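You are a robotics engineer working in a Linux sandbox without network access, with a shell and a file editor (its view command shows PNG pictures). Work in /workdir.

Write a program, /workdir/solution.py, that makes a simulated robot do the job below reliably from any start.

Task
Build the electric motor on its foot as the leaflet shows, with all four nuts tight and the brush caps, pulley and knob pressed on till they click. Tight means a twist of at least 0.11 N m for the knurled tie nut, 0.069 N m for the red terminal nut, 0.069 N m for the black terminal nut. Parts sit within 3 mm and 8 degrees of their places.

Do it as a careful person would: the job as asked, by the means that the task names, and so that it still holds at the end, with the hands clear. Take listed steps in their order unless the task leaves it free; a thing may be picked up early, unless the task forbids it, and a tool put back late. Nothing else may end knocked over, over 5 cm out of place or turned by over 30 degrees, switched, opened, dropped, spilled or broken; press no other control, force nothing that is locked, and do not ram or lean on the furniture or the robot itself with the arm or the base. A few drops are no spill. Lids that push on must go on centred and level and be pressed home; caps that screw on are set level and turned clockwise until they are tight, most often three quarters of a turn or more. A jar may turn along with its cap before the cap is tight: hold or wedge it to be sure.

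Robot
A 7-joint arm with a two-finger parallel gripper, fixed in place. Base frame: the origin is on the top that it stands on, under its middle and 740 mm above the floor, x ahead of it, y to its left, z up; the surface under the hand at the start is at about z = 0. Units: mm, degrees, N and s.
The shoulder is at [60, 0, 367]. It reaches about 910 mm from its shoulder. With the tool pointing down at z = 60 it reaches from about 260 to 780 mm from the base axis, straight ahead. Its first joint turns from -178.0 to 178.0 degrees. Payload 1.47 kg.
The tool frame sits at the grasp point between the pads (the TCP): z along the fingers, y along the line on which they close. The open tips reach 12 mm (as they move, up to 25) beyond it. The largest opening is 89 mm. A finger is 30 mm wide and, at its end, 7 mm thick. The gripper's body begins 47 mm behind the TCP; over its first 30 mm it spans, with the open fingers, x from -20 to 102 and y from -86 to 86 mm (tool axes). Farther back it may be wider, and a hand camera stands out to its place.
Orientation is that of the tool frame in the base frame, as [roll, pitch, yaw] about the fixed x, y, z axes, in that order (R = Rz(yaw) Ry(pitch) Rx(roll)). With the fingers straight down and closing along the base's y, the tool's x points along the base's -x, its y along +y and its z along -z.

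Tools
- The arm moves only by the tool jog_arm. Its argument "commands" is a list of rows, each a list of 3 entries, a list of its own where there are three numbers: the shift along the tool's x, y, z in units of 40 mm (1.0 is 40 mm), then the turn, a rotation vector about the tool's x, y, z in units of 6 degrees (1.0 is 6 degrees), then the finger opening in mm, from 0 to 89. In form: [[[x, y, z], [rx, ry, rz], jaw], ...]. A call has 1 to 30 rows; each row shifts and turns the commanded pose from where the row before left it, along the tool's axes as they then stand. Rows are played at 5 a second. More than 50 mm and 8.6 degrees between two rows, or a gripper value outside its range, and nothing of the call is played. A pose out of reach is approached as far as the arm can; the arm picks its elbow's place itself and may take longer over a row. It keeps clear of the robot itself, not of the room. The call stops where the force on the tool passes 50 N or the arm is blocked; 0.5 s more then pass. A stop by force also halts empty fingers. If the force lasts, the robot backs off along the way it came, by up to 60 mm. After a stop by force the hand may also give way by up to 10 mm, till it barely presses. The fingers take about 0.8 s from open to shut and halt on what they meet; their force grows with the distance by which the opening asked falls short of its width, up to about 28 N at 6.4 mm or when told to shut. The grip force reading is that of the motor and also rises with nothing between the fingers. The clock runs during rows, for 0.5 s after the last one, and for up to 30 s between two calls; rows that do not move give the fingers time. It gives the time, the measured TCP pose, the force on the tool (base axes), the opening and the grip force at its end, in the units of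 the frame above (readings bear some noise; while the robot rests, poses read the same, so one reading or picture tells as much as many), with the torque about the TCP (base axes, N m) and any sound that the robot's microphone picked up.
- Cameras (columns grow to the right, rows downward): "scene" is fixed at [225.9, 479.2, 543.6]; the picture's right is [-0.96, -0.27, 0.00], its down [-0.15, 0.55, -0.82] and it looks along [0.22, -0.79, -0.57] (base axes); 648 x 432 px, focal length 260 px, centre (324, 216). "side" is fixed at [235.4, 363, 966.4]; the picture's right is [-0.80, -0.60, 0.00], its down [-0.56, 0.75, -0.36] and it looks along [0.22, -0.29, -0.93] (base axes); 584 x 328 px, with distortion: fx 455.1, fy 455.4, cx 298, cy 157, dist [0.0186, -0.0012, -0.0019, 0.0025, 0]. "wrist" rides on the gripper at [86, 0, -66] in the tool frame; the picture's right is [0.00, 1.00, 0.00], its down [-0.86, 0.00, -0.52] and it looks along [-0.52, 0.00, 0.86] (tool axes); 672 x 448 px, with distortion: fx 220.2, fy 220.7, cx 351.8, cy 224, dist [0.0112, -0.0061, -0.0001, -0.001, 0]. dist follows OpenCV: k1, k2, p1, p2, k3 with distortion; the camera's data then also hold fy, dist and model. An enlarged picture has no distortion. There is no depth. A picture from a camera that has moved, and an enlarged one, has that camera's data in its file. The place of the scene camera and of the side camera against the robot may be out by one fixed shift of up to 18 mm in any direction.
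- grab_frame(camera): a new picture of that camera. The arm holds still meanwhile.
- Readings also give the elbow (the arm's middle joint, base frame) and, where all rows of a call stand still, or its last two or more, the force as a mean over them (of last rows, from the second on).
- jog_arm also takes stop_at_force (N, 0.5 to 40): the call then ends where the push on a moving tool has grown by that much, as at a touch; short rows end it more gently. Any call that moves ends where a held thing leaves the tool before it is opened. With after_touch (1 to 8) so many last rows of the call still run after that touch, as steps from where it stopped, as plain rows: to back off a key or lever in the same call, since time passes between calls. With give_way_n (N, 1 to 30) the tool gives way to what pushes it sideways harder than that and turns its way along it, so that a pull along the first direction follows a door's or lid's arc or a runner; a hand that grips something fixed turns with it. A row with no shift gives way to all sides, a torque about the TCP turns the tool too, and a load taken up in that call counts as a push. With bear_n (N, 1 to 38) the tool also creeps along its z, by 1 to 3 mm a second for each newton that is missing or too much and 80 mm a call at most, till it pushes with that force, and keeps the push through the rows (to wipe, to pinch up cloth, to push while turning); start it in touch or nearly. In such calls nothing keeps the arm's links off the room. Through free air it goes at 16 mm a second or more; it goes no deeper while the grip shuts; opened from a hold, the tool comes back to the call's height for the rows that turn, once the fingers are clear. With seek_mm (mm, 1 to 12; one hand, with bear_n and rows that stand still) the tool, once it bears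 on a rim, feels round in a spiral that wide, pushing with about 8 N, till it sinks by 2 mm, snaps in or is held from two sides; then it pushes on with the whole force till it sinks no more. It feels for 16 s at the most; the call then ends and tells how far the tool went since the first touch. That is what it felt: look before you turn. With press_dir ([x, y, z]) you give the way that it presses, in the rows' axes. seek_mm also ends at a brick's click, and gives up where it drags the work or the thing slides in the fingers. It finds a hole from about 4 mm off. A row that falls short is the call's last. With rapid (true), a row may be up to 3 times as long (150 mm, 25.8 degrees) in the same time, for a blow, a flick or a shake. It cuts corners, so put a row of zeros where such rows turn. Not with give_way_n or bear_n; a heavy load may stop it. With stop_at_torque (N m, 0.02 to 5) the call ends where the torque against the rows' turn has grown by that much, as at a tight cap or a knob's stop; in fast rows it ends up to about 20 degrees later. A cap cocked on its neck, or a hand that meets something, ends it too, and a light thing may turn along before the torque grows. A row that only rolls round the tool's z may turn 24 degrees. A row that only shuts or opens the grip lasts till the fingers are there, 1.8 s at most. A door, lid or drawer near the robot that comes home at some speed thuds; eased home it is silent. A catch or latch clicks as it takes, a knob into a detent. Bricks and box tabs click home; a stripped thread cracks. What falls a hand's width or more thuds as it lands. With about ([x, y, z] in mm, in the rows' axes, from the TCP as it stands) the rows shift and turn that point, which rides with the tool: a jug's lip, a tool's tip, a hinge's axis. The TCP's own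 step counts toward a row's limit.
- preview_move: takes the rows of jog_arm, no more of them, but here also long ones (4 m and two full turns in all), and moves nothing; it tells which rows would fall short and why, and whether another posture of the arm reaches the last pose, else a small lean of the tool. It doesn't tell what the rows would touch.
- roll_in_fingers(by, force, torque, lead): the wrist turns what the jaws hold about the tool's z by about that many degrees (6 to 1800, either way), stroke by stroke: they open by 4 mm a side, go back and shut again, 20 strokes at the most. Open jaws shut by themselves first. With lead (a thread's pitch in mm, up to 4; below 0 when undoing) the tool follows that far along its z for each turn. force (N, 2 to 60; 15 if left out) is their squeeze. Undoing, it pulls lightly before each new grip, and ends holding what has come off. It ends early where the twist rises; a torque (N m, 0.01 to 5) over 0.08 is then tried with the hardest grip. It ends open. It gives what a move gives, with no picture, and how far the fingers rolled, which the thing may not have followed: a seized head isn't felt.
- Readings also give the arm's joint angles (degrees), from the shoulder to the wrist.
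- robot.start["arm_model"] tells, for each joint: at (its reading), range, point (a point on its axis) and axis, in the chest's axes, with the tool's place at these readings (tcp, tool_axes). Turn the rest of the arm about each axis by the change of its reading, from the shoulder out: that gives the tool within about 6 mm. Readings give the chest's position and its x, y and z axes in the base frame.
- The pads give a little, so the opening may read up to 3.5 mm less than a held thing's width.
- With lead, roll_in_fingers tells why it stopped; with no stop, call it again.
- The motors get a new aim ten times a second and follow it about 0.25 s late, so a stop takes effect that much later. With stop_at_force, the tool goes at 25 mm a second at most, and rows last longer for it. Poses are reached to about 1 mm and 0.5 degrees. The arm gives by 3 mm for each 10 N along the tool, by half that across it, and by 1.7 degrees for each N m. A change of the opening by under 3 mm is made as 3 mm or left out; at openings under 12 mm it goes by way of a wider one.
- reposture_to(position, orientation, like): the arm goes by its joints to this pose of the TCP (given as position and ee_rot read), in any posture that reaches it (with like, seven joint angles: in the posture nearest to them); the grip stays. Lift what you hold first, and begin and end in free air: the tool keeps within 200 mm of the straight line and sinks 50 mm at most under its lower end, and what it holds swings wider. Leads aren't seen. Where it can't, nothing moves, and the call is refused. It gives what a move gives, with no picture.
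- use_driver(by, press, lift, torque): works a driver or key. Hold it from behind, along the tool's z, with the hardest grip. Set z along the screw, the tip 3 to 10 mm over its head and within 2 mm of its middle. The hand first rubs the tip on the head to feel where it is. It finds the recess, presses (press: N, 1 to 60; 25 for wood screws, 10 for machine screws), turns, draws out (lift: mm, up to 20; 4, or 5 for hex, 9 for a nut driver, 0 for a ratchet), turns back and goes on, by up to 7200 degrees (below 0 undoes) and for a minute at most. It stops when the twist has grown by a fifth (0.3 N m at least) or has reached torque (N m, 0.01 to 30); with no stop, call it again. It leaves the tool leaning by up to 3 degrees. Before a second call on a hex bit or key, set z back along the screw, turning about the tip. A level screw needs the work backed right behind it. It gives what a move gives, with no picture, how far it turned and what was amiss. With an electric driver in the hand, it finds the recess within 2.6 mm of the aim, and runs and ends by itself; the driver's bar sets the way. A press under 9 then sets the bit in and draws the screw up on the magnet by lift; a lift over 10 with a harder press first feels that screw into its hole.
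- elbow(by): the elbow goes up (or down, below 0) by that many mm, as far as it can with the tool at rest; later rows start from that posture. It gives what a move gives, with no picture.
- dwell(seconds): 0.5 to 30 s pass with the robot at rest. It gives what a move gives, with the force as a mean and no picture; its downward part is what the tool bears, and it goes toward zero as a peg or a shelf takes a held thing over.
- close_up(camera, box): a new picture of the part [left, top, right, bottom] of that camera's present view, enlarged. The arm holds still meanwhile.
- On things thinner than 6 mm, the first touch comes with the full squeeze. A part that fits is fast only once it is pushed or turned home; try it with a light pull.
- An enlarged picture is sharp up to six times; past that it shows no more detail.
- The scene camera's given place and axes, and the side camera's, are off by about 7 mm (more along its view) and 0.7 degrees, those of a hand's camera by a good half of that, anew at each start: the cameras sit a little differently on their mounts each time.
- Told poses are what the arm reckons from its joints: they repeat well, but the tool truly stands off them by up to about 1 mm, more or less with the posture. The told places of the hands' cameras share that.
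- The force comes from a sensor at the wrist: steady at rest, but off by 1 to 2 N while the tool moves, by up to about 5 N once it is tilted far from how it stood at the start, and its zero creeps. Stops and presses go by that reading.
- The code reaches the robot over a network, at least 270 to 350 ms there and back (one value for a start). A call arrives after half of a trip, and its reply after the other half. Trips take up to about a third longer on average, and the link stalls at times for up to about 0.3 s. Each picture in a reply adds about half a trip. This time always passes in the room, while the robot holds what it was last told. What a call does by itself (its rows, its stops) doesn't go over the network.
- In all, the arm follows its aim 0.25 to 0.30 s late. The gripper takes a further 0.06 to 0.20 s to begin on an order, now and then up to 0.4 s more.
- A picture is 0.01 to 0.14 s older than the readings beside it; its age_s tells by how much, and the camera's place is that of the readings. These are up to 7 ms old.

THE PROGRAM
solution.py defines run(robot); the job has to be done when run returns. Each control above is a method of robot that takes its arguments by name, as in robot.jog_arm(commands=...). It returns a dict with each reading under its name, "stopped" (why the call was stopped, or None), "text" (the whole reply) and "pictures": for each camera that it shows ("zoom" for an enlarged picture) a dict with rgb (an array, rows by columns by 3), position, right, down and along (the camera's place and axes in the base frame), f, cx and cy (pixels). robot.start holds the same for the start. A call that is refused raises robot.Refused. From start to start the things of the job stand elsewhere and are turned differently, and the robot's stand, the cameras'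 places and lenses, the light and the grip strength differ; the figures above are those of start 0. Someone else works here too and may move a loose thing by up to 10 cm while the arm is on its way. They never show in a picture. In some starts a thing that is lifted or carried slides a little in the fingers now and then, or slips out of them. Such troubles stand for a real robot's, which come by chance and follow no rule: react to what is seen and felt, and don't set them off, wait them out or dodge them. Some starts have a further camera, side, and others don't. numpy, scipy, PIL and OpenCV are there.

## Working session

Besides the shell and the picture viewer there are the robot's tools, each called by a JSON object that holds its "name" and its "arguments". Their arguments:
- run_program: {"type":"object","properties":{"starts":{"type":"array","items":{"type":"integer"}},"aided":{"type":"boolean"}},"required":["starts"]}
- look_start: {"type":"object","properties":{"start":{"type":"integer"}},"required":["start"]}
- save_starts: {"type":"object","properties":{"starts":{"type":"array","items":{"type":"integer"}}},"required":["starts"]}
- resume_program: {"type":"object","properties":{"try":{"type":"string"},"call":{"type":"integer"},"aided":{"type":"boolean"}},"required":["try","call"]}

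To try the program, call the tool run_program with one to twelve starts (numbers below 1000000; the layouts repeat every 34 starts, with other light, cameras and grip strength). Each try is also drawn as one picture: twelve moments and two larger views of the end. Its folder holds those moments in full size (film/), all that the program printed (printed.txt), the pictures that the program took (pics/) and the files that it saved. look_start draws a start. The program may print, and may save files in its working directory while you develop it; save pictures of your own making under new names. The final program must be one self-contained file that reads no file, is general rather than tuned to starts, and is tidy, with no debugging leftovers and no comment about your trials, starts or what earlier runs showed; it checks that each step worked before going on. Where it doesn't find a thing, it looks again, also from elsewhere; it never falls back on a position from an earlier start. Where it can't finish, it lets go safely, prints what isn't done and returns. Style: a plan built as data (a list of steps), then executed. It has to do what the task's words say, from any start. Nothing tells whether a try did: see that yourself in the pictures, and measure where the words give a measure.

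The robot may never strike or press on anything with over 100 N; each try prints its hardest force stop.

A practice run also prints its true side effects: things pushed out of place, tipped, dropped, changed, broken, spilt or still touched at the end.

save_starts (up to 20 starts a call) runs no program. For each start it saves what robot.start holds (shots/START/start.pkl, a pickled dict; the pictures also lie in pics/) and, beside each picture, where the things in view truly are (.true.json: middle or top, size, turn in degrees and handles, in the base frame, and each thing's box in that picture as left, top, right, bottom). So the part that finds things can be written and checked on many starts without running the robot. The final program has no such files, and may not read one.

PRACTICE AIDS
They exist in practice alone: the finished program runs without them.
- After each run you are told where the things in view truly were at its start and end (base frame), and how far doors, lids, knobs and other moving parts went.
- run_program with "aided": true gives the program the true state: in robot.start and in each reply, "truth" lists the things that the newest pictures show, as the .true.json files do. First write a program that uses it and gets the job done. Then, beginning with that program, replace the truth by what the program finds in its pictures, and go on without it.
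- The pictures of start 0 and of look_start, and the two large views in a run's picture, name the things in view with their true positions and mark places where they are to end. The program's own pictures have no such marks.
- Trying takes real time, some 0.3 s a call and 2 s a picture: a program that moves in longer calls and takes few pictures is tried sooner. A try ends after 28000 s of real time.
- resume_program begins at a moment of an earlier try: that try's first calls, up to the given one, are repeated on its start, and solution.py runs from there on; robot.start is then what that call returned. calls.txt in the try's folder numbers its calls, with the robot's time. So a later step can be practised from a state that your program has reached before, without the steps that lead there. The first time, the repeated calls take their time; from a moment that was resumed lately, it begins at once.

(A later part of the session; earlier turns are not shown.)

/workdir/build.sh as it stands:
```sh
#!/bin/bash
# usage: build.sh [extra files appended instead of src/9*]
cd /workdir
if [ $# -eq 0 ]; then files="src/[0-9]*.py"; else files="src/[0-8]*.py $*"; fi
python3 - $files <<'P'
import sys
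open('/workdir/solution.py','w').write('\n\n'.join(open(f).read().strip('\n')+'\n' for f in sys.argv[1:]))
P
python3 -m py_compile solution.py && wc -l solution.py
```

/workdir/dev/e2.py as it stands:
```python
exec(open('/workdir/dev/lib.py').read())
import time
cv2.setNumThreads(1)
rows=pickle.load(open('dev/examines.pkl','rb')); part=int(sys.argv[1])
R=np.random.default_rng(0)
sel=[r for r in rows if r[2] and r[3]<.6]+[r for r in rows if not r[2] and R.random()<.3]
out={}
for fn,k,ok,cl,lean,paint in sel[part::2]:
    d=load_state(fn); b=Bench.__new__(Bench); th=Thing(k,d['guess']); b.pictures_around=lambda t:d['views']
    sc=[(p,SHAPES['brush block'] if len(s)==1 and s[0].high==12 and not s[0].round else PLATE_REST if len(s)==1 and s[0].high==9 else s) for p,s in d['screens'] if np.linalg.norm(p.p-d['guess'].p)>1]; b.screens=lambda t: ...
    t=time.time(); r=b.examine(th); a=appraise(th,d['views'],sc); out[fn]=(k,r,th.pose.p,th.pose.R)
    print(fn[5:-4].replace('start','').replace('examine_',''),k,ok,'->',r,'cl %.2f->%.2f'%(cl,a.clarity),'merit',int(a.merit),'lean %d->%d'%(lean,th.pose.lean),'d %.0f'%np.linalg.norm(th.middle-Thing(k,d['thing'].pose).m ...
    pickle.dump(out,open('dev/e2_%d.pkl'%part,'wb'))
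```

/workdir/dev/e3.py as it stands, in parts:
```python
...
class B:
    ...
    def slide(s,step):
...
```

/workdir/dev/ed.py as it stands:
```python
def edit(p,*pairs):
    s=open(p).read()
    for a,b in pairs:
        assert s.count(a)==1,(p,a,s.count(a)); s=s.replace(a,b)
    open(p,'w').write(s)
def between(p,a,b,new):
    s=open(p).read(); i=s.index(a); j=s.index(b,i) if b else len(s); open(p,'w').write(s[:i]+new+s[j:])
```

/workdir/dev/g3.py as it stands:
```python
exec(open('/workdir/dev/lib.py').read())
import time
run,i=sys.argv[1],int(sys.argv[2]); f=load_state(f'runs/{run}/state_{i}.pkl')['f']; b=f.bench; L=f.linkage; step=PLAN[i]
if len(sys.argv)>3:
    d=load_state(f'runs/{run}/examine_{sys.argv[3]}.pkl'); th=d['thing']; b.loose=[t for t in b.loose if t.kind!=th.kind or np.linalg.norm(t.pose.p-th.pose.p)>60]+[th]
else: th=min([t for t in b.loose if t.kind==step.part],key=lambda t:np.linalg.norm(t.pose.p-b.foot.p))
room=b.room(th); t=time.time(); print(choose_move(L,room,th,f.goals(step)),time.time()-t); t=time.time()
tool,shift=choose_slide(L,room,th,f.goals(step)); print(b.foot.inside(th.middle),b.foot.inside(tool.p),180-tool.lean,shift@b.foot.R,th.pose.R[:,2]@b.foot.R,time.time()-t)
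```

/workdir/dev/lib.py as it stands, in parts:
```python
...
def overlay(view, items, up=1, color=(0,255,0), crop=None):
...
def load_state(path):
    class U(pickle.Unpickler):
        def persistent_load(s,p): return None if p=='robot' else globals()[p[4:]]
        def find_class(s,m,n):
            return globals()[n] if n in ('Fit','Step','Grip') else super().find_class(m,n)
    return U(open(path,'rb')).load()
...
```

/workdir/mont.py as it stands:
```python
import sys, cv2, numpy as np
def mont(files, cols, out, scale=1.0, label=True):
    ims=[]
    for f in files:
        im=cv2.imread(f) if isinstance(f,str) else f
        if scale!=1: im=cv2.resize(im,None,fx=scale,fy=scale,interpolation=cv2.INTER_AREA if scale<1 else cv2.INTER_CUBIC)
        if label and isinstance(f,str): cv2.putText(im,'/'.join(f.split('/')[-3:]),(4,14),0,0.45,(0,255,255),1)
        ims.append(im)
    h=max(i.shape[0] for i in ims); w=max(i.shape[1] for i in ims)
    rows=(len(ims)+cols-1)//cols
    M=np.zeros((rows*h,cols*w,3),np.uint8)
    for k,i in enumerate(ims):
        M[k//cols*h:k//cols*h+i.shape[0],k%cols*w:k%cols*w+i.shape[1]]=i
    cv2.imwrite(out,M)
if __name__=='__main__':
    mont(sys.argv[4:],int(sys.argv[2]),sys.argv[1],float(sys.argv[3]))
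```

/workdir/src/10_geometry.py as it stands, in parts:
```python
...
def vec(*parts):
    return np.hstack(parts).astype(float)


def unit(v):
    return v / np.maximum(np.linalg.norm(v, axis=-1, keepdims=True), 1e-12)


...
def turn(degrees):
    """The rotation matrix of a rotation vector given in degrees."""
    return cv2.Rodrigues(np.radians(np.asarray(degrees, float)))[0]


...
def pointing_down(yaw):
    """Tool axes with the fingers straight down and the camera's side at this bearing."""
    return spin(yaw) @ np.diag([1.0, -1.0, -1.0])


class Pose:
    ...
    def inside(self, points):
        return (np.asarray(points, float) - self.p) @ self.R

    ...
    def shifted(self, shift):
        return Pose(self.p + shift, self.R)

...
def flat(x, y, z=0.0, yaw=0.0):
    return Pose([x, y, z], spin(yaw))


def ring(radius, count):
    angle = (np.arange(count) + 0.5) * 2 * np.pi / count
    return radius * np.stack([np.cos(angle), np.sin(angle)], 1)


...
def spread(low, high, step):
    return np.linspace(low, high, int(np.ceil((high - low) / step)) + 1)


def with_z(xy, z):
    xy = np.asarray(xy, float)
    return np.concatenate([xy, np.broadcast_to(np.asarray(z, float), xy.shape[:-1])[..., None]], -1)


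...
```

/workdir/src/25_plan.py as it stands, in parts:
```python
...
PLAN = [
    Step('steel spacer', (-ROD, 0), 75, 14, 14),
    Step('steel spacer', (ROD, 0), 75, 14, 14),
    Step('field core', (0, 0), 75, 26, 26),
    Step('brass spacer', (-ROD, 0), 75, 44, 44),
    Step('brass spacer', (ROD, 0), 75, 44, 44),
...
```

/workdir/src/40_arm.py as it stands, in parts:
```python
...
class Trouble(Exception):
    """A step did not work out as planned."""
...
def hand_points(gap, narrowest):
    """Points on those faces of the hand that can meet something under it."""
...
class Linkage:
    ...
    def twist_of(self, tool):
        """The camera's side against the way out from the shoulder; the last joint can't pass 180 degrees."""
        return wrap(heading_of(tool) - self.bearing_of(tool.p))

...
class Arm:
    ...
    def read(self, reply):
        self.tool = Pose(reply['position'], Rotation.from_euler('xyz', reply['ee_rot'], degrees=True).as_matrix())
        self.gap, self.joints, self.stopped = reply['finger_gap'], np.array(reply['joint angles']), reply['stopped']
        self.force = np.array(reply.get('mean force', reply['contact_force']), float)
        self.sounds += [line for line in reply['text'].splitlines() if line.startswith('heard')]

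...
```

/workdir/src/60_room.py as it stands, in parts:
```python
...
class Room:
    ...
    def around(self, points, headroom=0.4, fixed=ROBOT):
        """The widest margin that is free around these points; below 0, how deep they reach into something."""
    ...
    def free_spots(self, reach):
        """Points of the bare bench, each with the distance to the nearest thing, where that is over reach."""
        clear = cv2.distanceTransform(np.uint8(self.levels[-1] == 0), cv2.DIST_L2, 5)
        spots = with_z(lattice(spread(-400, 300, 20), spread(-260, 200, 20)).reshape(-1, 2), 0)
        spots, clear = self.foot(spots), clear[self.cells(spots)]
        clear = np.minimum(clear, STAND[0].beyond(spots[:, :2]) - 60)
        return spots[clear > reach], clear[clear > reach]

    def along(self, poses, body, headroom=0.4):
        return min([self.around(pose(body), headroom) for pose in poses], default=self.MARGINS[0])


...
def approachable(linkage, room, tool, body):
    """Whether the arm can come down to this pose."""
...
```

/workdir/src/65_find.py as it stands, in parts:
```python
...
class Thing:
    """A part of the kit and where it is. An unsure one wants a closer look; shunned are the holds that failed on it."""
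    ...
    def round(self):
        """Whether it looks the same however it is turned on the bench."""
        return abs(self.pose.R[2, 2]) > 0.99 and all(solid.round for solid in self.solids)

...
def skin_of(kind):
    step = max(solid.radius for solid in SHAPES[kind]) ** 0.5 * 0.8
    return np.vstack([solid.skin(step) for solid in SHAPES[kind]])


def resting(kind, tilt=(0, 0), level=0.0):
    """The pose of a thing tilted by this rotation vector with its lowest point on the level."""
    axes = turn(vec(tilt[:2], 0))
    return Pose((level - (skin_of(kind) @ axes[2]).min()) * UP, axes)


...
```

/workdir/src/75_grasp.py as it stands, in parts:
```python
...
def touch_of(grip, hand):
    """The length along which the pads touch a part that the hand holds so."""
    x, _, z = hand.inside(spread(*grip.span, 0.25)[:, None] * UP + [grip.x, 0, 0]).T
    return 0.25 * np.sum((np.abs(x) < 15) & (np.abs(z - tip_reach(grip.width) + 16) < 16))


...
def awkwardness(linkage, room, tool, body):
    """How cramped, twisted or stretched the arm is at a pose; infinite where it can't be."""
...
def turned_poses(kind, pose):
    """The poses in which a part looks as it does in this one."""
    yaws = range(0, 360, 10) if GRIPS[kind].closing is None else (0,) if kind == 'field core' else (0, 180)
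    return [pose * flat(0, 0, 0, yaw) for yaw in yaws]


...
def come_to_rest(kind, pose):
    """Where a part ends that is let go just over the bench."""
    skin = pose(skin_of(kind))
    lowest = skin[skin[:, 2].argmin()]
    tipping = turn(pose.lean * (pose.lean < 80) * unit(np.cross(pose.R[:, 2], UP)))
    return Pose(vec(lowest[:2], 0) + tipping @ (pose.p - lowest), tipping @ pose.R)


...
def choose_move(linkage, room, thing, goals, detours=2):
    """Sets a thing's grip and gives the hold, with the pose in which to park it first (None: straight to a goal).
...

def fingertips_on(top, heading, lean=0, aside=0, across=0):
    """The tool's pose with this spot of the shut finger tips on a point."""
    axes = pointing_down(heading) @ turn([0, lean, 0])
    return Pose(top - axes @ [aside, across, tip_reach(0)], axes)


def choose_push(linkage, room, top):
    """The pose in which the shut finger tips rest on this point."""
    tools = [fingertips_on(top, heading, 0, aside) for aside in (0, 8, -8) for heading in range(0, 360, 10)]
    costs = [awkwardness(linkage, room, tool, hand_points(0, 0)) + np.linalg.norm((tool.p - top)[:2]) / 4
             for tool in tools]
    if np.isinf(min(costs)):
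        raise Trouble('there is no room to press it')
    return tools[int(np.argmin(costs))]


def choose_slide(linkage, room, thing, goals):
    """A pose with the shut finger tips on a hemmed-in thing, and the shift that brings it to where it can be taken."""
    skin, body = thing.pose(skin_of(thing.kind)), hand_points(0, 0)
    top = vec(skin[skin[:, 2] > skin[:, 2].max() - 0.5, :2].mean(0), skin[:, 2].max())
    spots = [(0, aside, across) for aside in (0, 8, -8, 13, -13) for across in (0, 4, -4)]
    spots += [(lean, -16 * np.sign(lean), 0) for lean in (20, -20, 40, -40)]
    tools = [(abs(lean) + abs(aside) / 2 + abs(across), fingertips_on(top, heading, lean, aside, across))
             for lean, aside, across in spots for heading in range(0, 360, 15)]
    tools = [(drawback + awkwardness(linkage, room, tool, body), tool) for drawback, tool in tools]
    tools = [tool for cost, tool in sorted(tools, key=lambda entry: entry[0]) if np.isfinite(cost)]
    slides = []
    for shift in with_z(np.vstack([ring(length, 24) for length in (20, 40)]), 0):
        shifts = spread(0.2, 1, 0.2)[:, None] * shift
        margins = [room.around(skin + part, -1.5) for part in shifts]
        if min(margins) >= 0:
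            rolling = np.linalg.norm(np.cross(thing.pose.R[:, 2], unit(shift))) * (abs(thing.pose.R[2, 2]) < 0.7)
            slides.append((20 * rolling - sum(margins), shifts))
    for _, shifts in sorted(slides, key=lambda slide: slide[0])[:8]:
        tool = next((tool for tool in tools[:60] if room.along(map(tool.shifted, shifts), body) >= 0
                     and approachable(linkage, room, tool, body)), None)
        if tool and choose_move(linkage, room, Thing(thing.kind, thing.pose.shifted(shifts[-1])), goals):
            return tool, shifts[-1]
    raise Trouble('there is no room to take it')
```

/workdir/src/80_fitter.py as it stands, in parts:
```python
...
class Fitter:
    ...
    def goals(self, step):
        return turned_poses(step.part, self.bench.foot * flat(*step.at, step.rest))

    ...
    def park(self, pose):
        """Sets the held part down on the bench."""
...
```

```bash
cd /workdir && python3 - <<'P'
exec(open('/workdir/dev/ed.py').read())
p='src/75_grasp.py'
edit(p,('''def fingertips_on(top, heading, lean=0, aside=0, across=0):
    """The tool's pose with this spot of the shut finger tips on a point."""
    axes = pointing_down(heading) @ turn([0, lean, 0])
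''','''def fingertips_on(top, heading, aside=0, across=0, lean=0, roll=0):
    """The tool's pose with this spot of the shut finger tips on a point."""
    axes = pointing_down(heading) @ turn([roll, lean, 0])
'''),
("fingertips_on(top, heading, 0, aside) for aside","fingertips_on(top, heading, aside) for aside"),
('''    spots = [(0, aside, across) for aside in (0, 8, -8, 13, -13) for across in (0, 4, -4)]
    spots += [(lean, -16 * np.sign(lean), 0) for lean in (20, -20, 40, -40)]
    tools = [(abs(lean) + abs(aside) / 2 + abs(across), fingertips_on(top, heading, lean, aside, across))
             for lean, aside, across in spots for heading in range(0, 360, 15)]
''','''    spots = [(aside, across, 0, 0) for aside in (0, 8, -8, 13, -13) for across in (0, 4, -4)]
    spots += [(-16 * np.sign(lean), 0, lean, 0) for lean in (20, -20, 40, -40)]
    spots += [(aside, 6 * np.sign(roll), 0, roll) for aside in (0, 12, -12) for roll in (15, -15, 30, -30)]
    tools = [(np.abs(spot) @ [0.5, 1, 1, 1], fingertips_on(top, heading, *spot))
             for spot in spots for heading in range(0, 360, 15)]
'''))
P
./build.sh; cat dev/lib.py; python3 dev/g3.py 040_start160 10 070; python3 dev/g3.py 040_start160 11 070 2>&1 | tail -3; python3 dev/g3.py 040_start141 11 146 2>&1 | tail -3; grep -E "TROUBLE|EXAMINE|SLIDE|grip none|PARK|STEP" runs/040_start160/trace.txt | tail -12;  grep -E "TROUBLE|EXAMINE|SLIDE|grip none|PARK|STEP" runs/040_start141/trace.txt | tail -12
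```

```text
2133 solution.py
import glob, pickle, sys, os
sys.path.insert(0,'/workdir')
for _f in sorted(glob.glob('/workdir/src/[0-8]*.py')): exec(compile(open(_f).read(),_f,'exec'))
from mont import mont
def overlay(view, items, up=1, color=(0,255,0), crop=None):
    im=cv2.resize(view.rgb,None,fx=up,fy=up,interpolation=cv2.INTER_CUBIC)[:,:,::-1].copy()
    for it in items:
        pose,solids=it[:2]
        pts,n=view.edges(solids,pose,1.0 if up*view.scale(pose.p)>4 else 2.0)
        for u in (view.project(pose(pts))+.5)*up-.5: cv2.circle(im,tuple(np.round(u*8).astype(int)),5,it[2] if len(it)>2 else color,-1,cv2.LINE_AA,3)
    if crop is not None:
        u=((view.project(crop[0])+.5)*up).astype(int); h=crop[1]; im=cv2.copyMakeBorder(im,h,h,h,h,0)[max(0,u[1]):max(0,u[1])+2*h,max(0,u[0]):max(0,u[0])+2*h]
    return im
def ortho(view,pose,half,res,step=5):
    gx=np.arange(-half[0],half[0]+1e-6,res); gy=np.arange(half[1],-half[1]-1e-6,-res); X,Y=np.meshgrid(gx,gy)
    im=view.sample(view.project(pose(np.stack([X,Y,0*X],-1))))[:,:,::-1].copy()
    if step:
      for x in np.arange(-(half[0]//step)*step,half[0],step):
        u=int(round((x+half[0])/res)); im[::4,u]=(0,255,255) if x else (0,0,255); cv2.putText(im,'%d'%x,(u+1,10),0,.35,(255,255,0),1)
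      for y in np.arange(-(half[1]//step)*step,half[1],step):
        v=min(int(round((half[1]-y)/res)),im.shape[0]-1); im[v,::4]=(0,255,255) if y else (0,0,255); cv2.putText(im,'%d'%y,(1,v-1),0,.35,(255,255,0),1)
    return im
def shape_fit(views, make, x0, reaches=(1.5,1,.6,.4,.3), sig=None, step=.6):
    """make(x)->(pose,solids). numeric fit of any parameters by distance to re-sampled edges"""
    x=np.array(x0,float); x0=x.copy()
    for reach in reaches:
        pose,solids=make(x); obs=[]
        for v in views:
            pts,n=v.edges(solids,pose,step)
            if not len(pts): continue
            px=v.project(pose(pts)); sc=v.scale(pose.p); off,st=v.find_edges(px,n,max(1.5,reach*sc)); 
            J=[]
            for i in range(len(x)):
                y=x.copy(); y[i]+=.002; p2,s2=make(y); eye=p2.inside(v.eye)
                q=np.vstack([e[0] for s in s2 for e in s.edges(eye,step)])
                from scipy.spatial import cKDTree
                d,k=cKDTree(q).query(pts); j=((v.project(p2(q[k]))-px)*n).sum(1)/.002; j[d>.02]=0; J.append(j)
            obs.append((np.stack(J,1)/sc,off/sc,st))
        J=np.vstack([o[0] for o in obs]); r=np.hstack([o[1] for o in obs]); st=np.hstack([o[2] for o in obs]); m=np.zeros(len(x)); t=np.clip(st/.1,0,1)**2
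        for _ in range(10):
            w=t/(1+((r-J@m)/(reach/3))**2)**1.5; m=np.linalg.solve(J.T@(J*w[:,None])+.05*np.eye(len(x)),J.T@(w*r))
        x+=m
    return x, np.median(np.abs(r-J@m))
np.set_printoptions(precision=2,suppress=True,linewidth=160)
import json
def load_pic(path):
    d=json.load(open(path[:-4]+'.json')); d=d.get('camera',d) if isinstance(d.get('camera'),dict) else d
    d['rgb']=cv2.imread(path)[:,:,::-1].copy(); return d
def load_run(run):
    L=pickle.load(open(f'/workdir/runs/{run}/log.pkl','rb')); files=sorted(glob.glob(f'/workdir/runs/{run}/pics/*.png')); pics=[load_pic(f) for f in files]
    mount=Pose(*L['mount']); foot=Pose(*L['foot'])
    for e in L['log']:
        k=[i for i,p in enumerate(pics) if np.allclose(p['position'],e['pos'],atol=.2) and np.allclose([p['cx']-.5,p['cy']-.5],e['c'],atol=.3)]
        e['file']=files[k[0]]; e['tool']=Pose(*e['tool']); e['view']=View(pics[k[0]],mount,[(e['tool'],hand_solids(e['gap']))])
    return L['log'],foot,mount
def truth_of(n):
    th={}
    for f in glob.glob(f'/workdir/shots/{n%34}/pics/*.true.json'):
        for t in json.load(open(f))['things']: th[(t['name'],tuple(t['centre']))]=t
    return list(th.values())
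class FakeRobot:
    def __init__(s,n): s.start=pickle.load(open(f'/workdir/shots/{n}/start.pkl','rb'))
def load_state(path):
    class U(pickle.Unpickler):
        def persistent_load(s,p): return None if p=='robot' else globals()[p[4:]]
        def find_class(s,m,n):
            return globals()[n] if n in ('Fit','Step','Grip') else super().find_class(m,n)
    return U(open(path,'rb')).load()
Thing.grip=None
def wrist_view(f,path,gap):
    v=View(load_pic(path),f.bench.eye.mount); tool=v.told*f.bench.eye.seat.inverse(); v.screens=[(tool,hand_solids(gap))]; return v,tool
def stock_views(run,n):
    d=load_state(f'/workdir/runs/{run}/stock_{n}.pkl'); P=[]
    for f in sorted(glob.glob(f'/workdir/runs/{run}/pics/*zoom.png'),key=lambda f:int(f.split('/')[-1].split('_')[0])):
        j=json.load(open(f[:-4]+'.json')); P.append((f,j.get('camera',j) if isinstance(j.get('camera'),dict) else j))
    V=[]
    for p,c,s in d['views']:
        f=min(P,key=lambda e:np.abs(np.subtract(e[1]['position'],p)).sum()+np.abs(np.subtract([e[1]['cx']-.5,e[1]['cy']-.5],c)).sum())[0]
        V.append(View(load_pic(f),d['mount'],s)); V[-1].file=f
    return d,V
None 1.6537494659423828
  File "/workdir/src/75_grasp.py", line 263, in choose_slide
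    raise Trouble('there is no room to take it')
Trouble: there is no room to take it
                                          ~~~~~~~~~~^^^^^^^^^^^^^^^^^^^^^^^^^^^^^
  File "<string>", line 68, in load_state
FileNotFoundError: [Errno 2] No such file or directory: 'runs/040_start141/state_11.pkl'
#649 t1283   grip none carbon brush [ 60. -18.  15.]
#649 t1283 TROUBLE there is no room to take it in choose_slide slide_out set_part [ 51. -27. 116.] 40.0 None
#679 t1342   EXAMINE carbon brush True o085 views 3 clarity 0.58 at [ 60.02 -17.79  14.81] lean 82.33 was [ 60.03 -17.78  14.54] 82.35 paint 0.39
#679 t1342   grip none carbon brush [ 60. -18.  15.]
#679 t1342 TROUBLE there is no room to take it in choose_slide slide_out set_part [ 51. -26. 116.] 39.7 None
#709 t1402   EXAMINE carbon brush True o088 views 3 clarity 0.57 at [ 60.03 -17.97  14.6 ] lean 81.68 was [ 60.02 -17.79  14.81] 82.33 paint 0.46
#709 t1402   grip none carbon brush [ 60. -18.  15.]
#709 t1402 TROUBLE there is no room to take it in choose_slide slide_out set_part [ 51. -26. 116.] 40.3 None
#739 t1462   EXAMINE carbon brush True o091 views 3 clarity 0.58 at [ 59.89 -17.71  14.71] lean 82.12 was [ 60.03 -17.97  14.6 ] 81.68 paint 0.46
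#739 t1462   grip none carbon brush [ 60. -18.  15.]
#739 t1462 TROUBLE there is no room to take it in choose_slide slide_out set_part [ 50. -26. 116.] 39.7 None
#741 t1472 TROUBLE the carbon brush could not be fitted in carry_out g _co2 [ 50. -27. 180.] 39.7 None
#1371 t2721   grip none carbon brush [-10.  26.  47.]
#1371 t2721 TROUBLE there is no room to take it in choose_slide slide_out set_part [-22.  46. 118.] 40.2 None
#1401 t2780   EXAMINE carbon brush True o167 views 3 clarity 0.71 at [-9.98 27.04 47.07] lean 90.0 was [-10.09  26.16  46.73] 90.0 paint 0.17
#1401 t2780   grip none carbon brush [-10.  27.  47.]
#1401 t2780 TROUBLE there is no room to take it in choose_slide slide_out set_part [-22.  46. 118.] 39.5 None
#1431 t2838   EXAMINE carbon brush True o170 views 3 clarity 0.7 at [-10.21  26.21  46.66] lean 90.0 was [-9.98 27.04 47.07] 90.0 paint 0.2
#1431 t2838   grip none carbon brush [-10.  26.  47.]
#1431 t2838 TROUBLE there is no room to take it in choose_slide slide_out set_part [-22.  47. 119.] 39.5 None
#1461 t2897   EXAMINE carbon brush True o173 views 3 clarity 0.72 at [-10.18  26.2   46.58] lean 90.0 was [-10.21  26.21  46.66] 90.0 paint 0.29
#1461 t2897   grip none carbon brush [-10.  26.  47.]
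#1461 t2897 TROUBLE there is no room to take it in choose_slide slide_out set_part [-22.  46. 117.] 39.5 None
#1463 t2907 TROUBLE the carbon brush could not be fitted in carry_out g _co2 [-21.  47. 180.] 39.5 NoneTraceback (most recent call last):
  File "/workdir/dev/g3.py", line 8, in <module>
    tool,shift=choose_slide(L,room,th,f.goals(step)); print(b.foot.inside(th.middle),b.foot.inside(tool.p),180-tool.lean,shift@b.foot.R,th.pose.R[:,2]@b.foot.R,time.time()-t)
               ~~~~~~~~~~~~^^^^^^^^^^^^^^^^^^^^^^^^^
  File "/workdir/src/75_grasp.py", line 263, in choose_slide
    raise Trouble('there is no room to take it')
Trouble: there is no room to take it
```

```bash
cd /workdir && grep -E "STEP" runs/040_start160/trace.txt | tail -2; grep -E "STEP" runs/040_start141/trace.txt | tail -2; cat > dev/g4.py <<'P'
exec(open('/workdir/dev/lib.py').read())
import time
run,i=sys.argv[1],int(sys.argv[2]); f=load_state(f'runs/{run}/state_{i}.pkl')['f']; b=f.bench; L=f.linkage; step=PLAN[i]
d=load_state(f'runs/{run}/examine_{sys.argv[3]}.pkl'); th=d['thing']; b.loose=[t for t in b.loose if t.kind!=th.kind or np.linalg.norm(t.pose.p-th.pose.p)>60]+[th]
room=b.room(th); thing=th; linkage=L
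cv2.imwrite('v/a.png',np.hstack([overlay(v,[(th.pose,th.solids)],1,crop=(th.middle,220)) for v in d['views']]))
skin, body = thing.pose(skin_of(thing.kind)), hand_points(0, 0)
top = vec(skin[skin[:, 2] > skin[:, 2].max() - 0.5, :2].mean(0), skin[:, 2].max()); print('top',b.foot.inside(top))
for spot in [(a,c,0,0) for a in (0,13,-13) for c in (0,4,6)]+[(a,6*np.sign(r),0,r) for a in (0,12,-12) for r in (15,30,45)]+[(-16*np.sign(l),0,l,0) for l in (20,-20,40,-40)]:
    T=[fingertips_on(top,h,*spot) for h in range(0,360,15)]; m=[room.around(t(body)) for t in T]; print(spot,round(max(m),1),round(min(awkwardness(L,room,t,body) for t in T),1), 'low',round((T[0](body)-top)[:,2].min(),1))
for shift in with_z(np.vstack([ring(length, 24) for length in (20, 40)]), 0):
    shifts = spread(0.2, 1, 0.2)[:, None] * shift
    margins = [room.around(skin + part, -1.5) for part in shifts]
    if min(margins)>-3: print((shift@b.foot.R).round(),np.round(margins,1))
P
python3 dev/g4.py 040_start160 10 070
```

```text
#335 t648 STEP 10 carbon brush sounds ['heard: thud']
#356 t688 STEP 11 carbon brush sounds 
#1114 t2203 STEP 9 tie nut sounds 
#1134 t2240 STEP 10 carbon brush sounds 
top [ 42.88 -32.78  20.73]
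(0, 0, 0, 0) -13.2 inf low 0.0
(0, 4, 0, 0) -13.2 inf low 0.0
(0, 6, 0, 0) -8.1 inf low 0.0
(13, 0, 0, 0) -7.2 inf low 0.0
(13, 4, 0, 0) -6.7 inf low 0.0
(13, 6, 0, 0) -6.7 inf low 0.0
(-13, 0, 0, 0) -7.2 inf low 0.0
(-13, 4, 0, 0) -7.2 inf low 0.0
(-13, 6, 0, 0) -7.2 inf low 0.0
(0, np.int64(6), 0, 15) -20.7 inf low -0.3
(0, np.int64(6), 0, 30) -17.2 inf low -0.5
(0, np.int64(6), 0, 45) 1.5 12.0 low -0.7
(12, np.int64(6), 0, 15) -8.4 inf low -0.3
(12, np.int64(6), 0, 30) -9.3 inf low -0.5
(12, np.int64(6), 0, 45) 1.5 12.0 low -0.7
(-12, np.int64(6), 0, 15) -8.4 inf low -0.3
(-12, np.int64(6), 0, 30) -4.1 inf low -0.5
(-12, np.int64(6), 0, 45) 1.5 12.1 low -0.7
(np.int64(-16), 0, 20, 0) -10.8 inf low 0.0
(np.int64(16), 0, -20, 0) -10.8 inf low 0.0
(np.int64(-16), 0, 40, 0) -15.6 inf low 0.0
(np.int64(16), 0, -40, 0) -15.6 inf low 0.0
[20.  3.  0.] [-0.7 -0.7 -0.7 -0.4  1.5]
[18.  8.  0.] [-0.7 -0.7 -0.7 -0.5  0. ]
[16. 12.  0.] [-0.7 -0.7 -0.7 -0.7 -0.4]
[12. 16.  0.] [-0.7 -0.7 -0.7 -0.7 -0.7]
[-18.  -8.   0.] [-0.7 -0.7 -0.7 -0.7 -0.7]
[-16. -12.   0.] [-0.7 -0.8 -1.3 -0.7 -1.2]
[ 12. -16.   0.] [-1.1 -1.5 -1.8 -1.8 -2. ]
[ 16. -12.   0.] [-1.  -1.3 -1.3 -1.3 -1.3]
[18. -8.  0.] [-0.8 -1.  -1.  -0.8 -0.6]
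[20. -3.  0.] [-0.7 -0.7 -0.7 -0.4  1.5]
[40.  5.  0.] [-0.7 -0.4  3.  12.  12. ]
[37. 15.  0.] [-0.7 -0.5  3.   6.  12. ]
[32. 24.  0.] [-0.7 -0.7  0.   6.  12. ]
[24. 32.  0.] [-0.7 -0.7 -0.5  1.5  3. ]
[-37. -15.   0.] [-0.7 -0.7 -0.7 -0.7 -0.7]
[-32. -24.   0.] [-0.8 -0.7 -1.7 -0.7 -0.7]
[ 24. -32.   0.] [-1.5 -1.8 -2.  -1.3  3. ]
[ 32. -24.   0.] [-1.3 -1.3 -1.2  1.5  6. ]
[ 37. -15.   0.] [-1.  -0.8  0.   6.  12. ]
[40. -5.  0.] [-0.7 -0.4  3.   6.  12. ]
```

View /workdir/v/a.png

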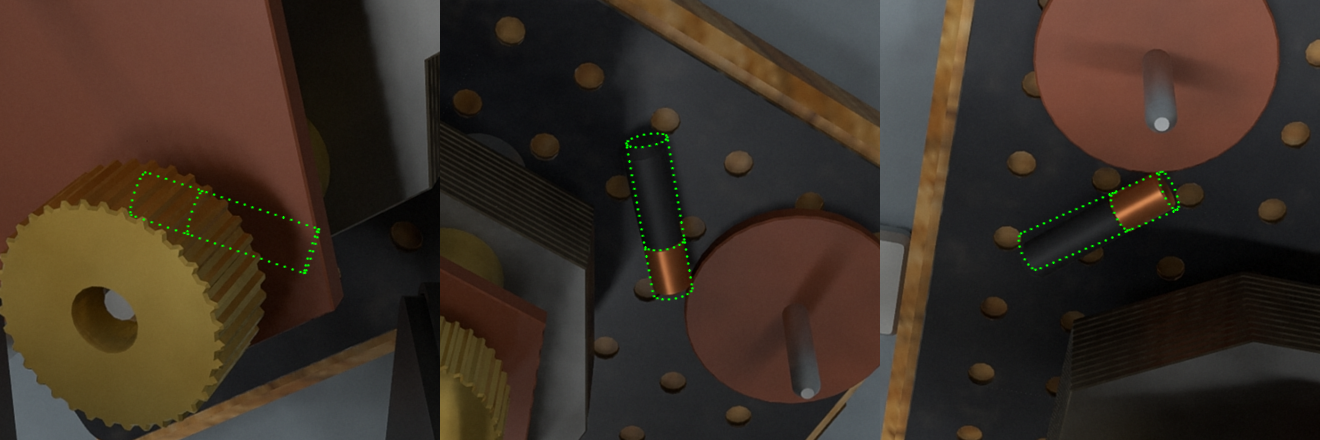

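```bash
cd /workdir && python3 - <<'P'
exec(open('/workdir/dev/ed.py').read())
p='src/75_grasp.py'
s=open(p).read()
i=s.index('def choose_slide(')
s=s[:i]+'''def sliding_tools(linkage, room, thing):
    """The poses in which the shut finger tips can rest on a thing's middle or ends, the easiest first."""
    skin = thing.pose(skin_of(thing.kind))
    crest = skin[skin[:, 2] > skin[:, 2].max() - 3.5]
    middle = vec(crest[:, :2].mean(0), crest[:, 2].max())
    reach = 0.7 * (crest[np.argmax(np.linalg.norm(crest - middle, axis=1))] - middle) * [1, 1, 0]
    spots = [(aside, across, 0, 0) for aside in (0, 8, -8, 13, -13) for across in (0, 4, -4)]
    spots += [(-16 * np.sign(lean), 0, lean, 0) for lean in (20, -20, 40, -40)]
    spots += [(0, 6 * np.sign(roll), 0, roll) for roll in (20, -20, 45, -45)]
    tools = [(np.abs(spot) @ [0.5, 1, 1, 1] + 8 * abs(end), fingertips_on(middle + end * reach, heading, *spot))
             for end in (0, 1, -1) for spot in spots for heading in range(0, 360, 15)]
    tools = [(drawback + awkwardness(linkage, room, tool, hand_points(0, 0)), tool) for drawback, tool in tools]
    return [tool for cost, tool in sorted(tools, key=lambda entry: entry[0]) if np.isfinite(cost)]


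def choose_slide(linkage, room, thing, goals):
    """A pose with the shut finger tips on a hemmed-in thing, and the shift that brings it to where it can be taken."""
    skin, body, slides = thing.pose(skin_of(thing.kind)), hand_points(0, 0), []
    for shift in with_z(np.vstack([ring(length, 24) for length in (20, 40)]), 0):
        shifts = spread(0.2, 1, 0.2)[:, None] * shift
        margins = [room.around(skin + part, -2.5) for part in shifts]
        if min(margins) >= 0:
            rolling = np.linalg.norm(np.cross(thing.pose.R[:, 2], unit(shift))) * (abs(thing.pose.R[2, 2]) < 0.7)
            slides.append((20 * rolling - sum(margins), shifts))
    tools = sliding_tools(linkage, room, thing)[:60]
    for _, shifts in sorted(slides, key=lambda slide: slide[0])[:8]:
        tool = next((tool for tool in tools if room.along(map(tool.shifted, shifts), body) >= 0
                     and approachable(linkage, room, tool, body)), None)
        if tool and choose_move(linkage, room, Thing(thing.kind, thing.pose.shifted(shifts[-1])), goals):
            return tool, shifts[-1]
    raise Trouble('there is no room to take it')
'''
open(p,'w').write(s)
P
./build.sh; python3 dev/g3.py 040_start160 11 070 2>&1 | tail -3; python3 dev/g3.py 040_start141 10 146 2>&1 | tail -3;  python3 dev/g4.py 040_start141 10 170
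```

```text
2140 solution.py
None 1.0136992931365967
[ 50.54 -26.05  16.29] [ 60.9  -33.89  44.98] 0.0 [36.94 15.34  0.  ] [-0.75 -0.65  0.13] 5.097301721572876
None 1.3373441696166992
[ 2.56 26.71 46.86] [ 7.2  42.05 74.03] 0.0 [-5.18 39.66  0.  ] [ 1.    0.03 -0.  ] 3.873929738998413
top [ 1.98 26.66 49.58]
(0, 0, 0, 0) -13.7 inf low -0.0
(0, 4, 0, 0) -13.7 inf low -0.0
(0, 6, 0, 0) -11.3 inf low -0.0
(13, 0, 0, 0) -13.7 inf low -0.0
(13, 4, 0, 0) -13.7 inf low -0.0
(13, 6, 0, 0) -11.3 inf low -0.0
(-13, 0, 0, 0) -13.7 inf low -0.0
(-13, 4, 0, 0) -13.7 inf low -0.0
(-13, 6, 0, 0) -11.3 inf low -0.0
(0, np.int64(6), 0, 15) -14.0 inf low -0.3
(0, np.int64(6), 0, 30) -16.2 inf low -0.5
(0, np.int64(6), 0, 45) -12.6 inf low -0.7
(12, np.int64(6), 0, 15) -13.5 inf low -0.3
(12, np.int64(6), 0, 30) -14.2 inf low -0.5
(12, np.int64(6), 0, 45) -12.6 inf low -0.7
(-12, np.int64(6), 0, 15) -14.0 inf low -0.3
(-12, np.int64(6), 0, 30) -14.2 inf low -0.5
(-12, np.int64(6), 0, 45) -12.6 inf low -0.7
(np.int64(-16), 0, 20, 0) -6.8 inf low 0.0
(np.int64(16), 0, -20, 0) -6.8 inf low 0.0
(np.int64(-16), 0, 40, 0) -13.7 inf low 0.0
(np.int64(16), 0, -40, 0) -13.7 inf low 0.0
[ 3. 20.  0.] [1.5 3.  3.  1.5 1.5]
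[-3. 20.  0.] [1.5 3.  3.  3.  3. ]
[ 5. 40.  0.] [3.  1.5 1.5 3.  6. ]
[-5. 40.  0.] [3 3 3 3 6]
```

View /workdir/v/a.png

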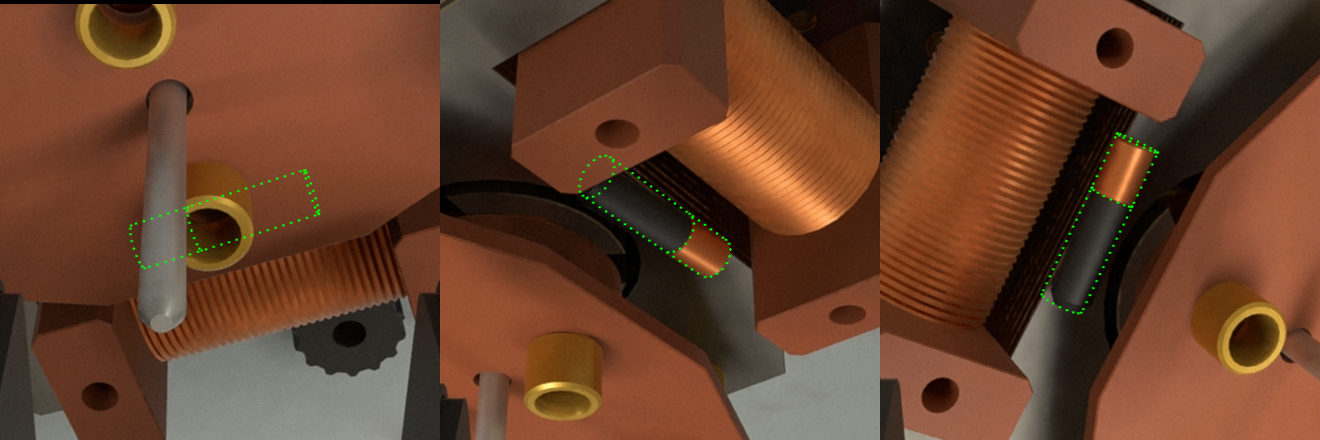

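```bash
cd /workdir && ls dev; head -c 1500 dev/g1.py; echo; echo ----; head -c 1500 dev/g2.py; ls runs | tail -30; du -sh runs; df -h /workdir | tail -1
```

```text
ba0.py
cache.py
cam0.py
common.py
e1.py
e2.py
e2_0.pkl
e2_1.pkl
e3.py
e4.py
e5.py
ed.py
examines.pkl
f1.py
f2.py
f3.py
f4.py
f5.py
f6.py
f7.py
feet.pkl
g1.py
g2.py
g3.py
g4.py
h1.py
h2.py
holds.pkl
hooks.py
k1.py
l1.py
l2.py
lib.py
m1.py
m2.py
m3.py
m4.py
m5.py
m6.py
r.py
r1.py
s1.py
s2.py
st1.py
t1.py
t2.py
t3.py
t_foot.py
v1.py
w1.py
w2.py
x0.py
x_007.npy
x_a.py
x_drop.py
x_flip.py
x_probe.py
x_res.py
x_sab.py
x_slip.py
x_survey.py
x_torq.py
exec(open('/workdir/dev/lib.py').read())
import time
run=sys.argv[1]; rng=np.random.default_rng(int(sys.argv[2]))
for kind,tilt in eval(sys.argv[3]) if len(sys.argv)>3 else [('steel spacer',90),('brass spacer',90),('armature',90),('armature',35),('field coil',90),('brush plate',0),('tie nut',90),('tie nut',180),('carbon brush',90),('brush cap',90),('brush cap',180),('pulley',180),('red nut',180),('switch knob',180),('switch wheel',180)]:
    i=[s.part for s in PLAN].index(kind); f=load_state(f'runs/{run}/state_{i}.pkl')['f']; b=f.bench; b.taken=[]; [setattr(t,'shunned',[]) for t in b.loose]; L=f.linkage
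    b.loose.remove([t for t in b.loose if t.kind==kind][0]); room=b.room(); spots,_=room.free_spots(22 if kind not in('armature','field coil','brush plate') else 55)
    spots=spots[(np.linalg.norm(spots-b.foot.p,axis=1)<260)]
    r=resting(kind,(tilt,0) if kind=='field coil' else (0,tilt)); r=r.shifted(vec(-r(skin_of(kind).mean(0))[:2],0))
    th=Thing(kind,flat(*spots[rng.integers(len(spots))],rng.uniform(0,360))*r); goals=turned_poses(kind,b.foot*flat(*PLAN[i].at,PLAN[i].rest)); out=''
    for k in range(4):
        t=time.time(); hand,park=choose_move(L,room,th,goals)
        if hand is None: out+=' NONE(%.0fs)'%(time.time()-t); break
        tool=th.pose*hand; out+=' | pick %d tw %d touch %.1f'%(180-tool.lean,L.twist_of(tool),touch_of(kind,hand))
        if park is None: out+=' -> goal L %d (%.0fs)'%(180-hand.lean,time.time()-t); break
        fall=park(skin_of(kind))[:,2
----
exec(open('/workdir/dev/lib.py').read())
run,i=sys.argv[1],int(sys.argv[2]); f=load_state(f'runs/{run}/state_{i}.pkl')['f']; b=f.bench; L=f.linkage; step=PLAN[i]
th=min([t for t in b.loose if t.kind==step.part],key=lambda t:np.linalg.norm(t.pose.p-b.foot.p)); room=b.room(th); body=hand_around(th.kind,OPEN_TO_TAKE)
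print(th.pose.p,np.linalg.norm(th.pose.p[:2]),L.longest,L.hand_length,L.wrist_offset)
for d,h in plain_holds(room,th):
    t=th.pose*h; sl=min(L.slack(t)+L.slack(t.raised(25))); m=room.around(t(body))
    if sl>-30 and m>-45 and abs(L.twist_of(t))<160: print(d,'tw',round(L.twist_of(t)),'slack',round(sl),round(min(L.slack(t))),'m',round(float(m),1),'post',L.posture(t) is not None,'way',round(float(room.along(way_up(L,room,t,t.p[2]+120,body),body)),1))
037_start96
038_start97
039_start100
039_start101
039_start114
039_start130
039_start131
039_start156
039_start98
039_start99
040_start138
040_start141
040_start144
040_start147
040_start150
040_start153
040_start160
040_start163
041_start170
041_start171
041_start172
041_start173
041_start174
041_start175
041_start176
041_start177
042_start174
043_start174
044_start174
045_start174
17G	runs
/dev/vda        252G   18G   64G  23% /
```

```bash
cd /workdir && cat > dev/g1.py <<'P'
exec(open('/workdir/dev/lib.py').read())
import time
run=sys.argv[1]; rng=np.random.default_rng(int(sys.argv[2]))
for kind,tilt in eval(sys.argv[3]) if len(sys.argv)>3 else [('steel spacer',90),('brass spacer',90),('armature',90),('armature',35),('field coil',90),('brush plate',0),('brush plate',180),('tie nut',90),('tie nut',180),('carbon brush',90),('brush cap',90),('brush cap',180),('pulley',180),('red nut',180),('switch knob',180),('switch wheel',180),('switch wheel',137)]:
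    i=[s.part for s in PLAN].index(kind); f=load_state(f'runs/{run}/state_{i}.pkl')['f']; b=f.bench; b.taken=[]; [setattr(t,'shunned',[]) for t in b.loose]; L=f.linkage
    b.loose.remove([t for t in b.loose if t.kind==kind][0]); room=b.room(); spots,_=room.free_spots(22 if kind not in('armature','field coil','brush plate') else 55)
    spots=spots[(np.linalg.norm(spots-b.foot.p,axis=1)<260)]
    r=resting(kind,(tilt,0) if kind=='field coil' else (0,tilt)); r=r.shifted(vec(-r(skin_of(kind).mean(0))[:2],0))
    th=Thing(kind,flat(*spots[rng.integers(len(spots))],rng.uniform(0,360))*r); goals=turned_poses(kind,b.foot*flat(*PLAN[i].at,PLAN[i].rest)); out=''
    for k in range(4):
        t=time.time(); hand,park=choose_move(L,room,th,goals) or (None,None)
        if hand is None: out+=' NONE(%.0fs)'%(time.time()-t); break
        tool=th.pose*hand; out+=' | pick w%d %d tw %d touch %.1f'%(th.grip.width,180-tool.lean,L.twist_of(tool),touch_of(th.grip,hand))
        if park is None: out+=' -> goal L %d (%.0fs)'%(180-hand.lean,time.time()-t); break
        out+=' park %d hand %d fall %.1f (%.0fs)'%(park.lean,180-(park*hand).lean,park(skin_of(kind))[:,2].min(),time.time()-t)
        th=Thing(kind,come_to_rest(kind,park))
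    print(kind,tilt,out,flush=True)
P
cat > dev/g5.py <<'P'
exec(open('/workdir/dev/lib.py').read())
import time
for run in sys.argv[1:]:
    out=[]
    for i,step in enumerate(PLAN):
        try: f=load_state(f'runs/{run}/state_{i}.pkl')['f']
        except FileNotFoundError: continue
        b=f.bench; L=f.linkage
        ts=[t for t in b.loose if t.kind==step.part]
        if not ts: continue
        th=min(ts,key=lambda t:np.linalg.norm(t.pose.p-b.foot.p)); th.shunned=[]
        m=choose_move(L,b.room(th),th,f.goals(step))
        out.append('NONE:'+step.part if not m else '%d%s'%(round(180-m[0].lean),'P' if m[1] else ''))
    print(run,*out,flush=True)
P
pkill -f e2.py; (timeout 560 python3 dev/g1.py 039_start100 1 > /tmp/g1.txt 2>&1 &) ; timeout 560 python3 dev/g5.py $(ls runs | grep -E "^03[4-9]" | head -40); cat /tmp/g1.txt; grep "False -> True" /tmp/e2_*.txt; wc -l /tmp/e2_*.txt
```

```text
034_start122 0 0 0 0 0 28P 110P 0 0 0 0 0 20 20 0 0 0 0 0
034_start91 0 0 10 0 20 0 0 0 0 0 0 0 0 20 0 0 0 0 0
034_start92 0 10 0 0 0 0 0 0 0 0 0 0 0 0 0 0 0 0 0
034_start93 0 0 0 0 28 0 0 0 0 0 0 0 0 0 0 0 0 0 0
034_start94 0 0 0 0 0 0 28 0 0 0 0 0 0 0 0 0 10 0 10
034_start95 0 0 0 0 0 0 10 10 0 36 0 0 0 36 0 0 0 10 10
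034_start96 0 0 0 0 28 0 0 0 0 0 0 0 0 0 0 0 NONE:red nut
034_start97 0 0 0 0 0 0 36 0 0 0 0 0
035_start96 NONE:red nut 10 0
036_start97 0 0 20 0 0 0 0 0
037_start96 NONE:red nut
038_start97 NONE:carbon brush
039_start100 0 0 0 0 0 0 0 0 0 0 0 0 0 0 0 10 0 0 10
039_start101 0 0 0 20 0 0 0 0 0 0 0 0 0 0 0 0 0 0 0
039_start114 0 0 0 0 0 0 0 0 0 10 0 0 0 0 0 60 0 0 10
039_start130 0 0 0 0 28 0 0 0 0 0 0 0 0 0 0 0 NONE:red nut 10 0
039_start131 0 0 0 0 0 0 36 0 0 0 0 0 0 20 0 0 0 0 0
039_start156 0 0 0 0 0 28P 110P 0 0 0 0 0 20 20 0 0 0 0 0
039_start98 0 0 0 0 0 0 0 10 0 20 0 0 0 36 0 0 0 0 0
039_start99 0 0 0 0 0 36 0 0 0 0 0 0 0 0 0 0 10 20 0
steel spacer 90  | pick w13 0 tw 63 touch 12.2 park 89 hand 0 fall 0.1 (3s) | pick w13 54 tw 145 touch 3.8 park 0 hand 36 fall 6.9 (1s) | pick w13 0 tw 4 touch 10.0 -> goal L 0 (0s)
brass spacer 90  | pick w13 54 tw -32 touch 7.0 park 0 hand 36 fall 6.1 (1s) | pick w13 0 tw -3 touch 13.0 -> goal L 0 (0s)
armature 90  | pick w4 35 tw 27 touch 34.0 -> goal L 55 (1s)
armature 35  | pick w4 0 tw 34 touch 31.8 -> goal L 35 (0s)
field coil 90  | pick w59 0 tw -28 touch 17.2 park 90 hand 0 fall 0.1 (2s) | pick w59 45 tw 1 touch 17.0 park 0 hand 45 fall 0.0 (0s) | pick w59 0 tw 1 touch 10.5 -> goal L 0 (0s)
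brush plate 0  NONE(0s)
brush plate 180  NONE(1s)
tie nut 90  | pick w19 28 tw -89 touch 5.8 park 0 hand 61 fall 8.0 (1s) | pick w19 0 tw -3 touch 8.0 -> goal L 0 (0s)
tie nut 180  | pick w19 59 tw 45 touch 7.2 park 90 hand 30 fall 6.6 (6s) | pick w19 60 tw 6 touch 5.2 park 0 hand 30 fall 6.7 (1s) | pick w19 0 tw -3 touch 8.0 -> goal L 0 (0s)
carbon brush 90  | pick w6 0 tw -3 touch 9.2 park 90 hand 0 fall 0.0 (3s) | pick w6 54 tw -6 touch 2.8 -> goal L 36 (1s)
brush cap 90  | pick w14 59 tw -82 touch 5.0 park 0 hand 30 fall 2.2 (1s) | pick w14 0 tw 3 touch 12.0 -> goal L 0 (1s)
brush cap 180  | pick w14 28 tw -30 touch 4.0 park 89 hand 62 fall 0.0 (7s) | pick w14 27 tw -20 touch 6.2 park 0 hand 61 fall 7.3 (1s) | pick w14 0 tw -1 touch 12.2 -> goal L 0 (1s)
pulley 180  | pick w26 59 tw 22 touch 7.8 park 90 hand 29 fall 1.2 (6s) | pick w26 59 tw -3 touch 5.0 park 0 hand 30 fall 5.7 (1s) | pick w26 0 tw -3 touch 7.5 -> goal L 0 (0s)
red nut 180  | pick w19 59 tw -83 touch 7.0 park 90 hand 29 fall 4.9 (6s) | pick w19 59 tw -22 touch 5.5 park 0 hand 30 fall 5.2 (1s) | pick w19 0 tw -1 touch 9.5 -> goal L 0 (0s)
switch knob 180  | pick w16 59 tw 99 touch 6.2 park 90 hand 29 fall 5.2 (7s) | pick w16 59 tw -5 touch 5.5 park 0 hand 30 fall 6.4 (1s) | pick w16 0 tw 4 touch 9.0 -> goal L 0 (0s)
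switch wheel 180  NONE(11s)
switch wheel 137  | pick w33 19 tw -24 touch 2.8 park 66 hand 50 fall 0.0 (2s) | pick w13 0 tw -3 touch 8.0 -> goal L 0 (0s)
/tmp/e2_0.txt:040_144/213 armature False -> True cl 0.16->0.63 merit 338 lean 35->94 d 20 paint 0.73 [ 7. -3. 52.] 11s
/tmp/e2_0.txt:040_147/009 steel spacer False -> True cl 0.14->0.52 merit 533 lean 90->90 d 4 paint 0.81 [-176.   16.    7.] 5s
/tmp/e2_1.txt:033_88/015 steel spacer False -> True cl 0.11->0.52 merit 581 lean 90->90 d 4 paint 0.94 [-174.  155.    7.] 5s
/tmp/e2_1.txt:040_138/305 switch wheel False -> True cl 0.14->0.54 merit 163 lean 90->179 d 21 paint 0.82 [   3. -139.   10.] 16s
/tmp/e2_1.txt:040_144/111 armature False -> True cl 0.27->0.65 merit 348 lean 90->94 d 11 paint 0.68 [ 7. -3. 52.] 10s
/tmp/e2_1.txt:040_144/168 armature False -> True cl 0.23->0.62 merit 318 lean 90->94 d 15 paint 0.65 [ 7. -3. 52.] 11s
/tmp/e2_1.txt:040_144/189 armature False -> True cl 0.23->0.60 merit 303 lean 35->94 d 25 paint 0.73 [ 7. -3. 52.] 11s
   46 /tmp/e2_0.txt
   47 /tmp/e2_1.txt
   93 total
```

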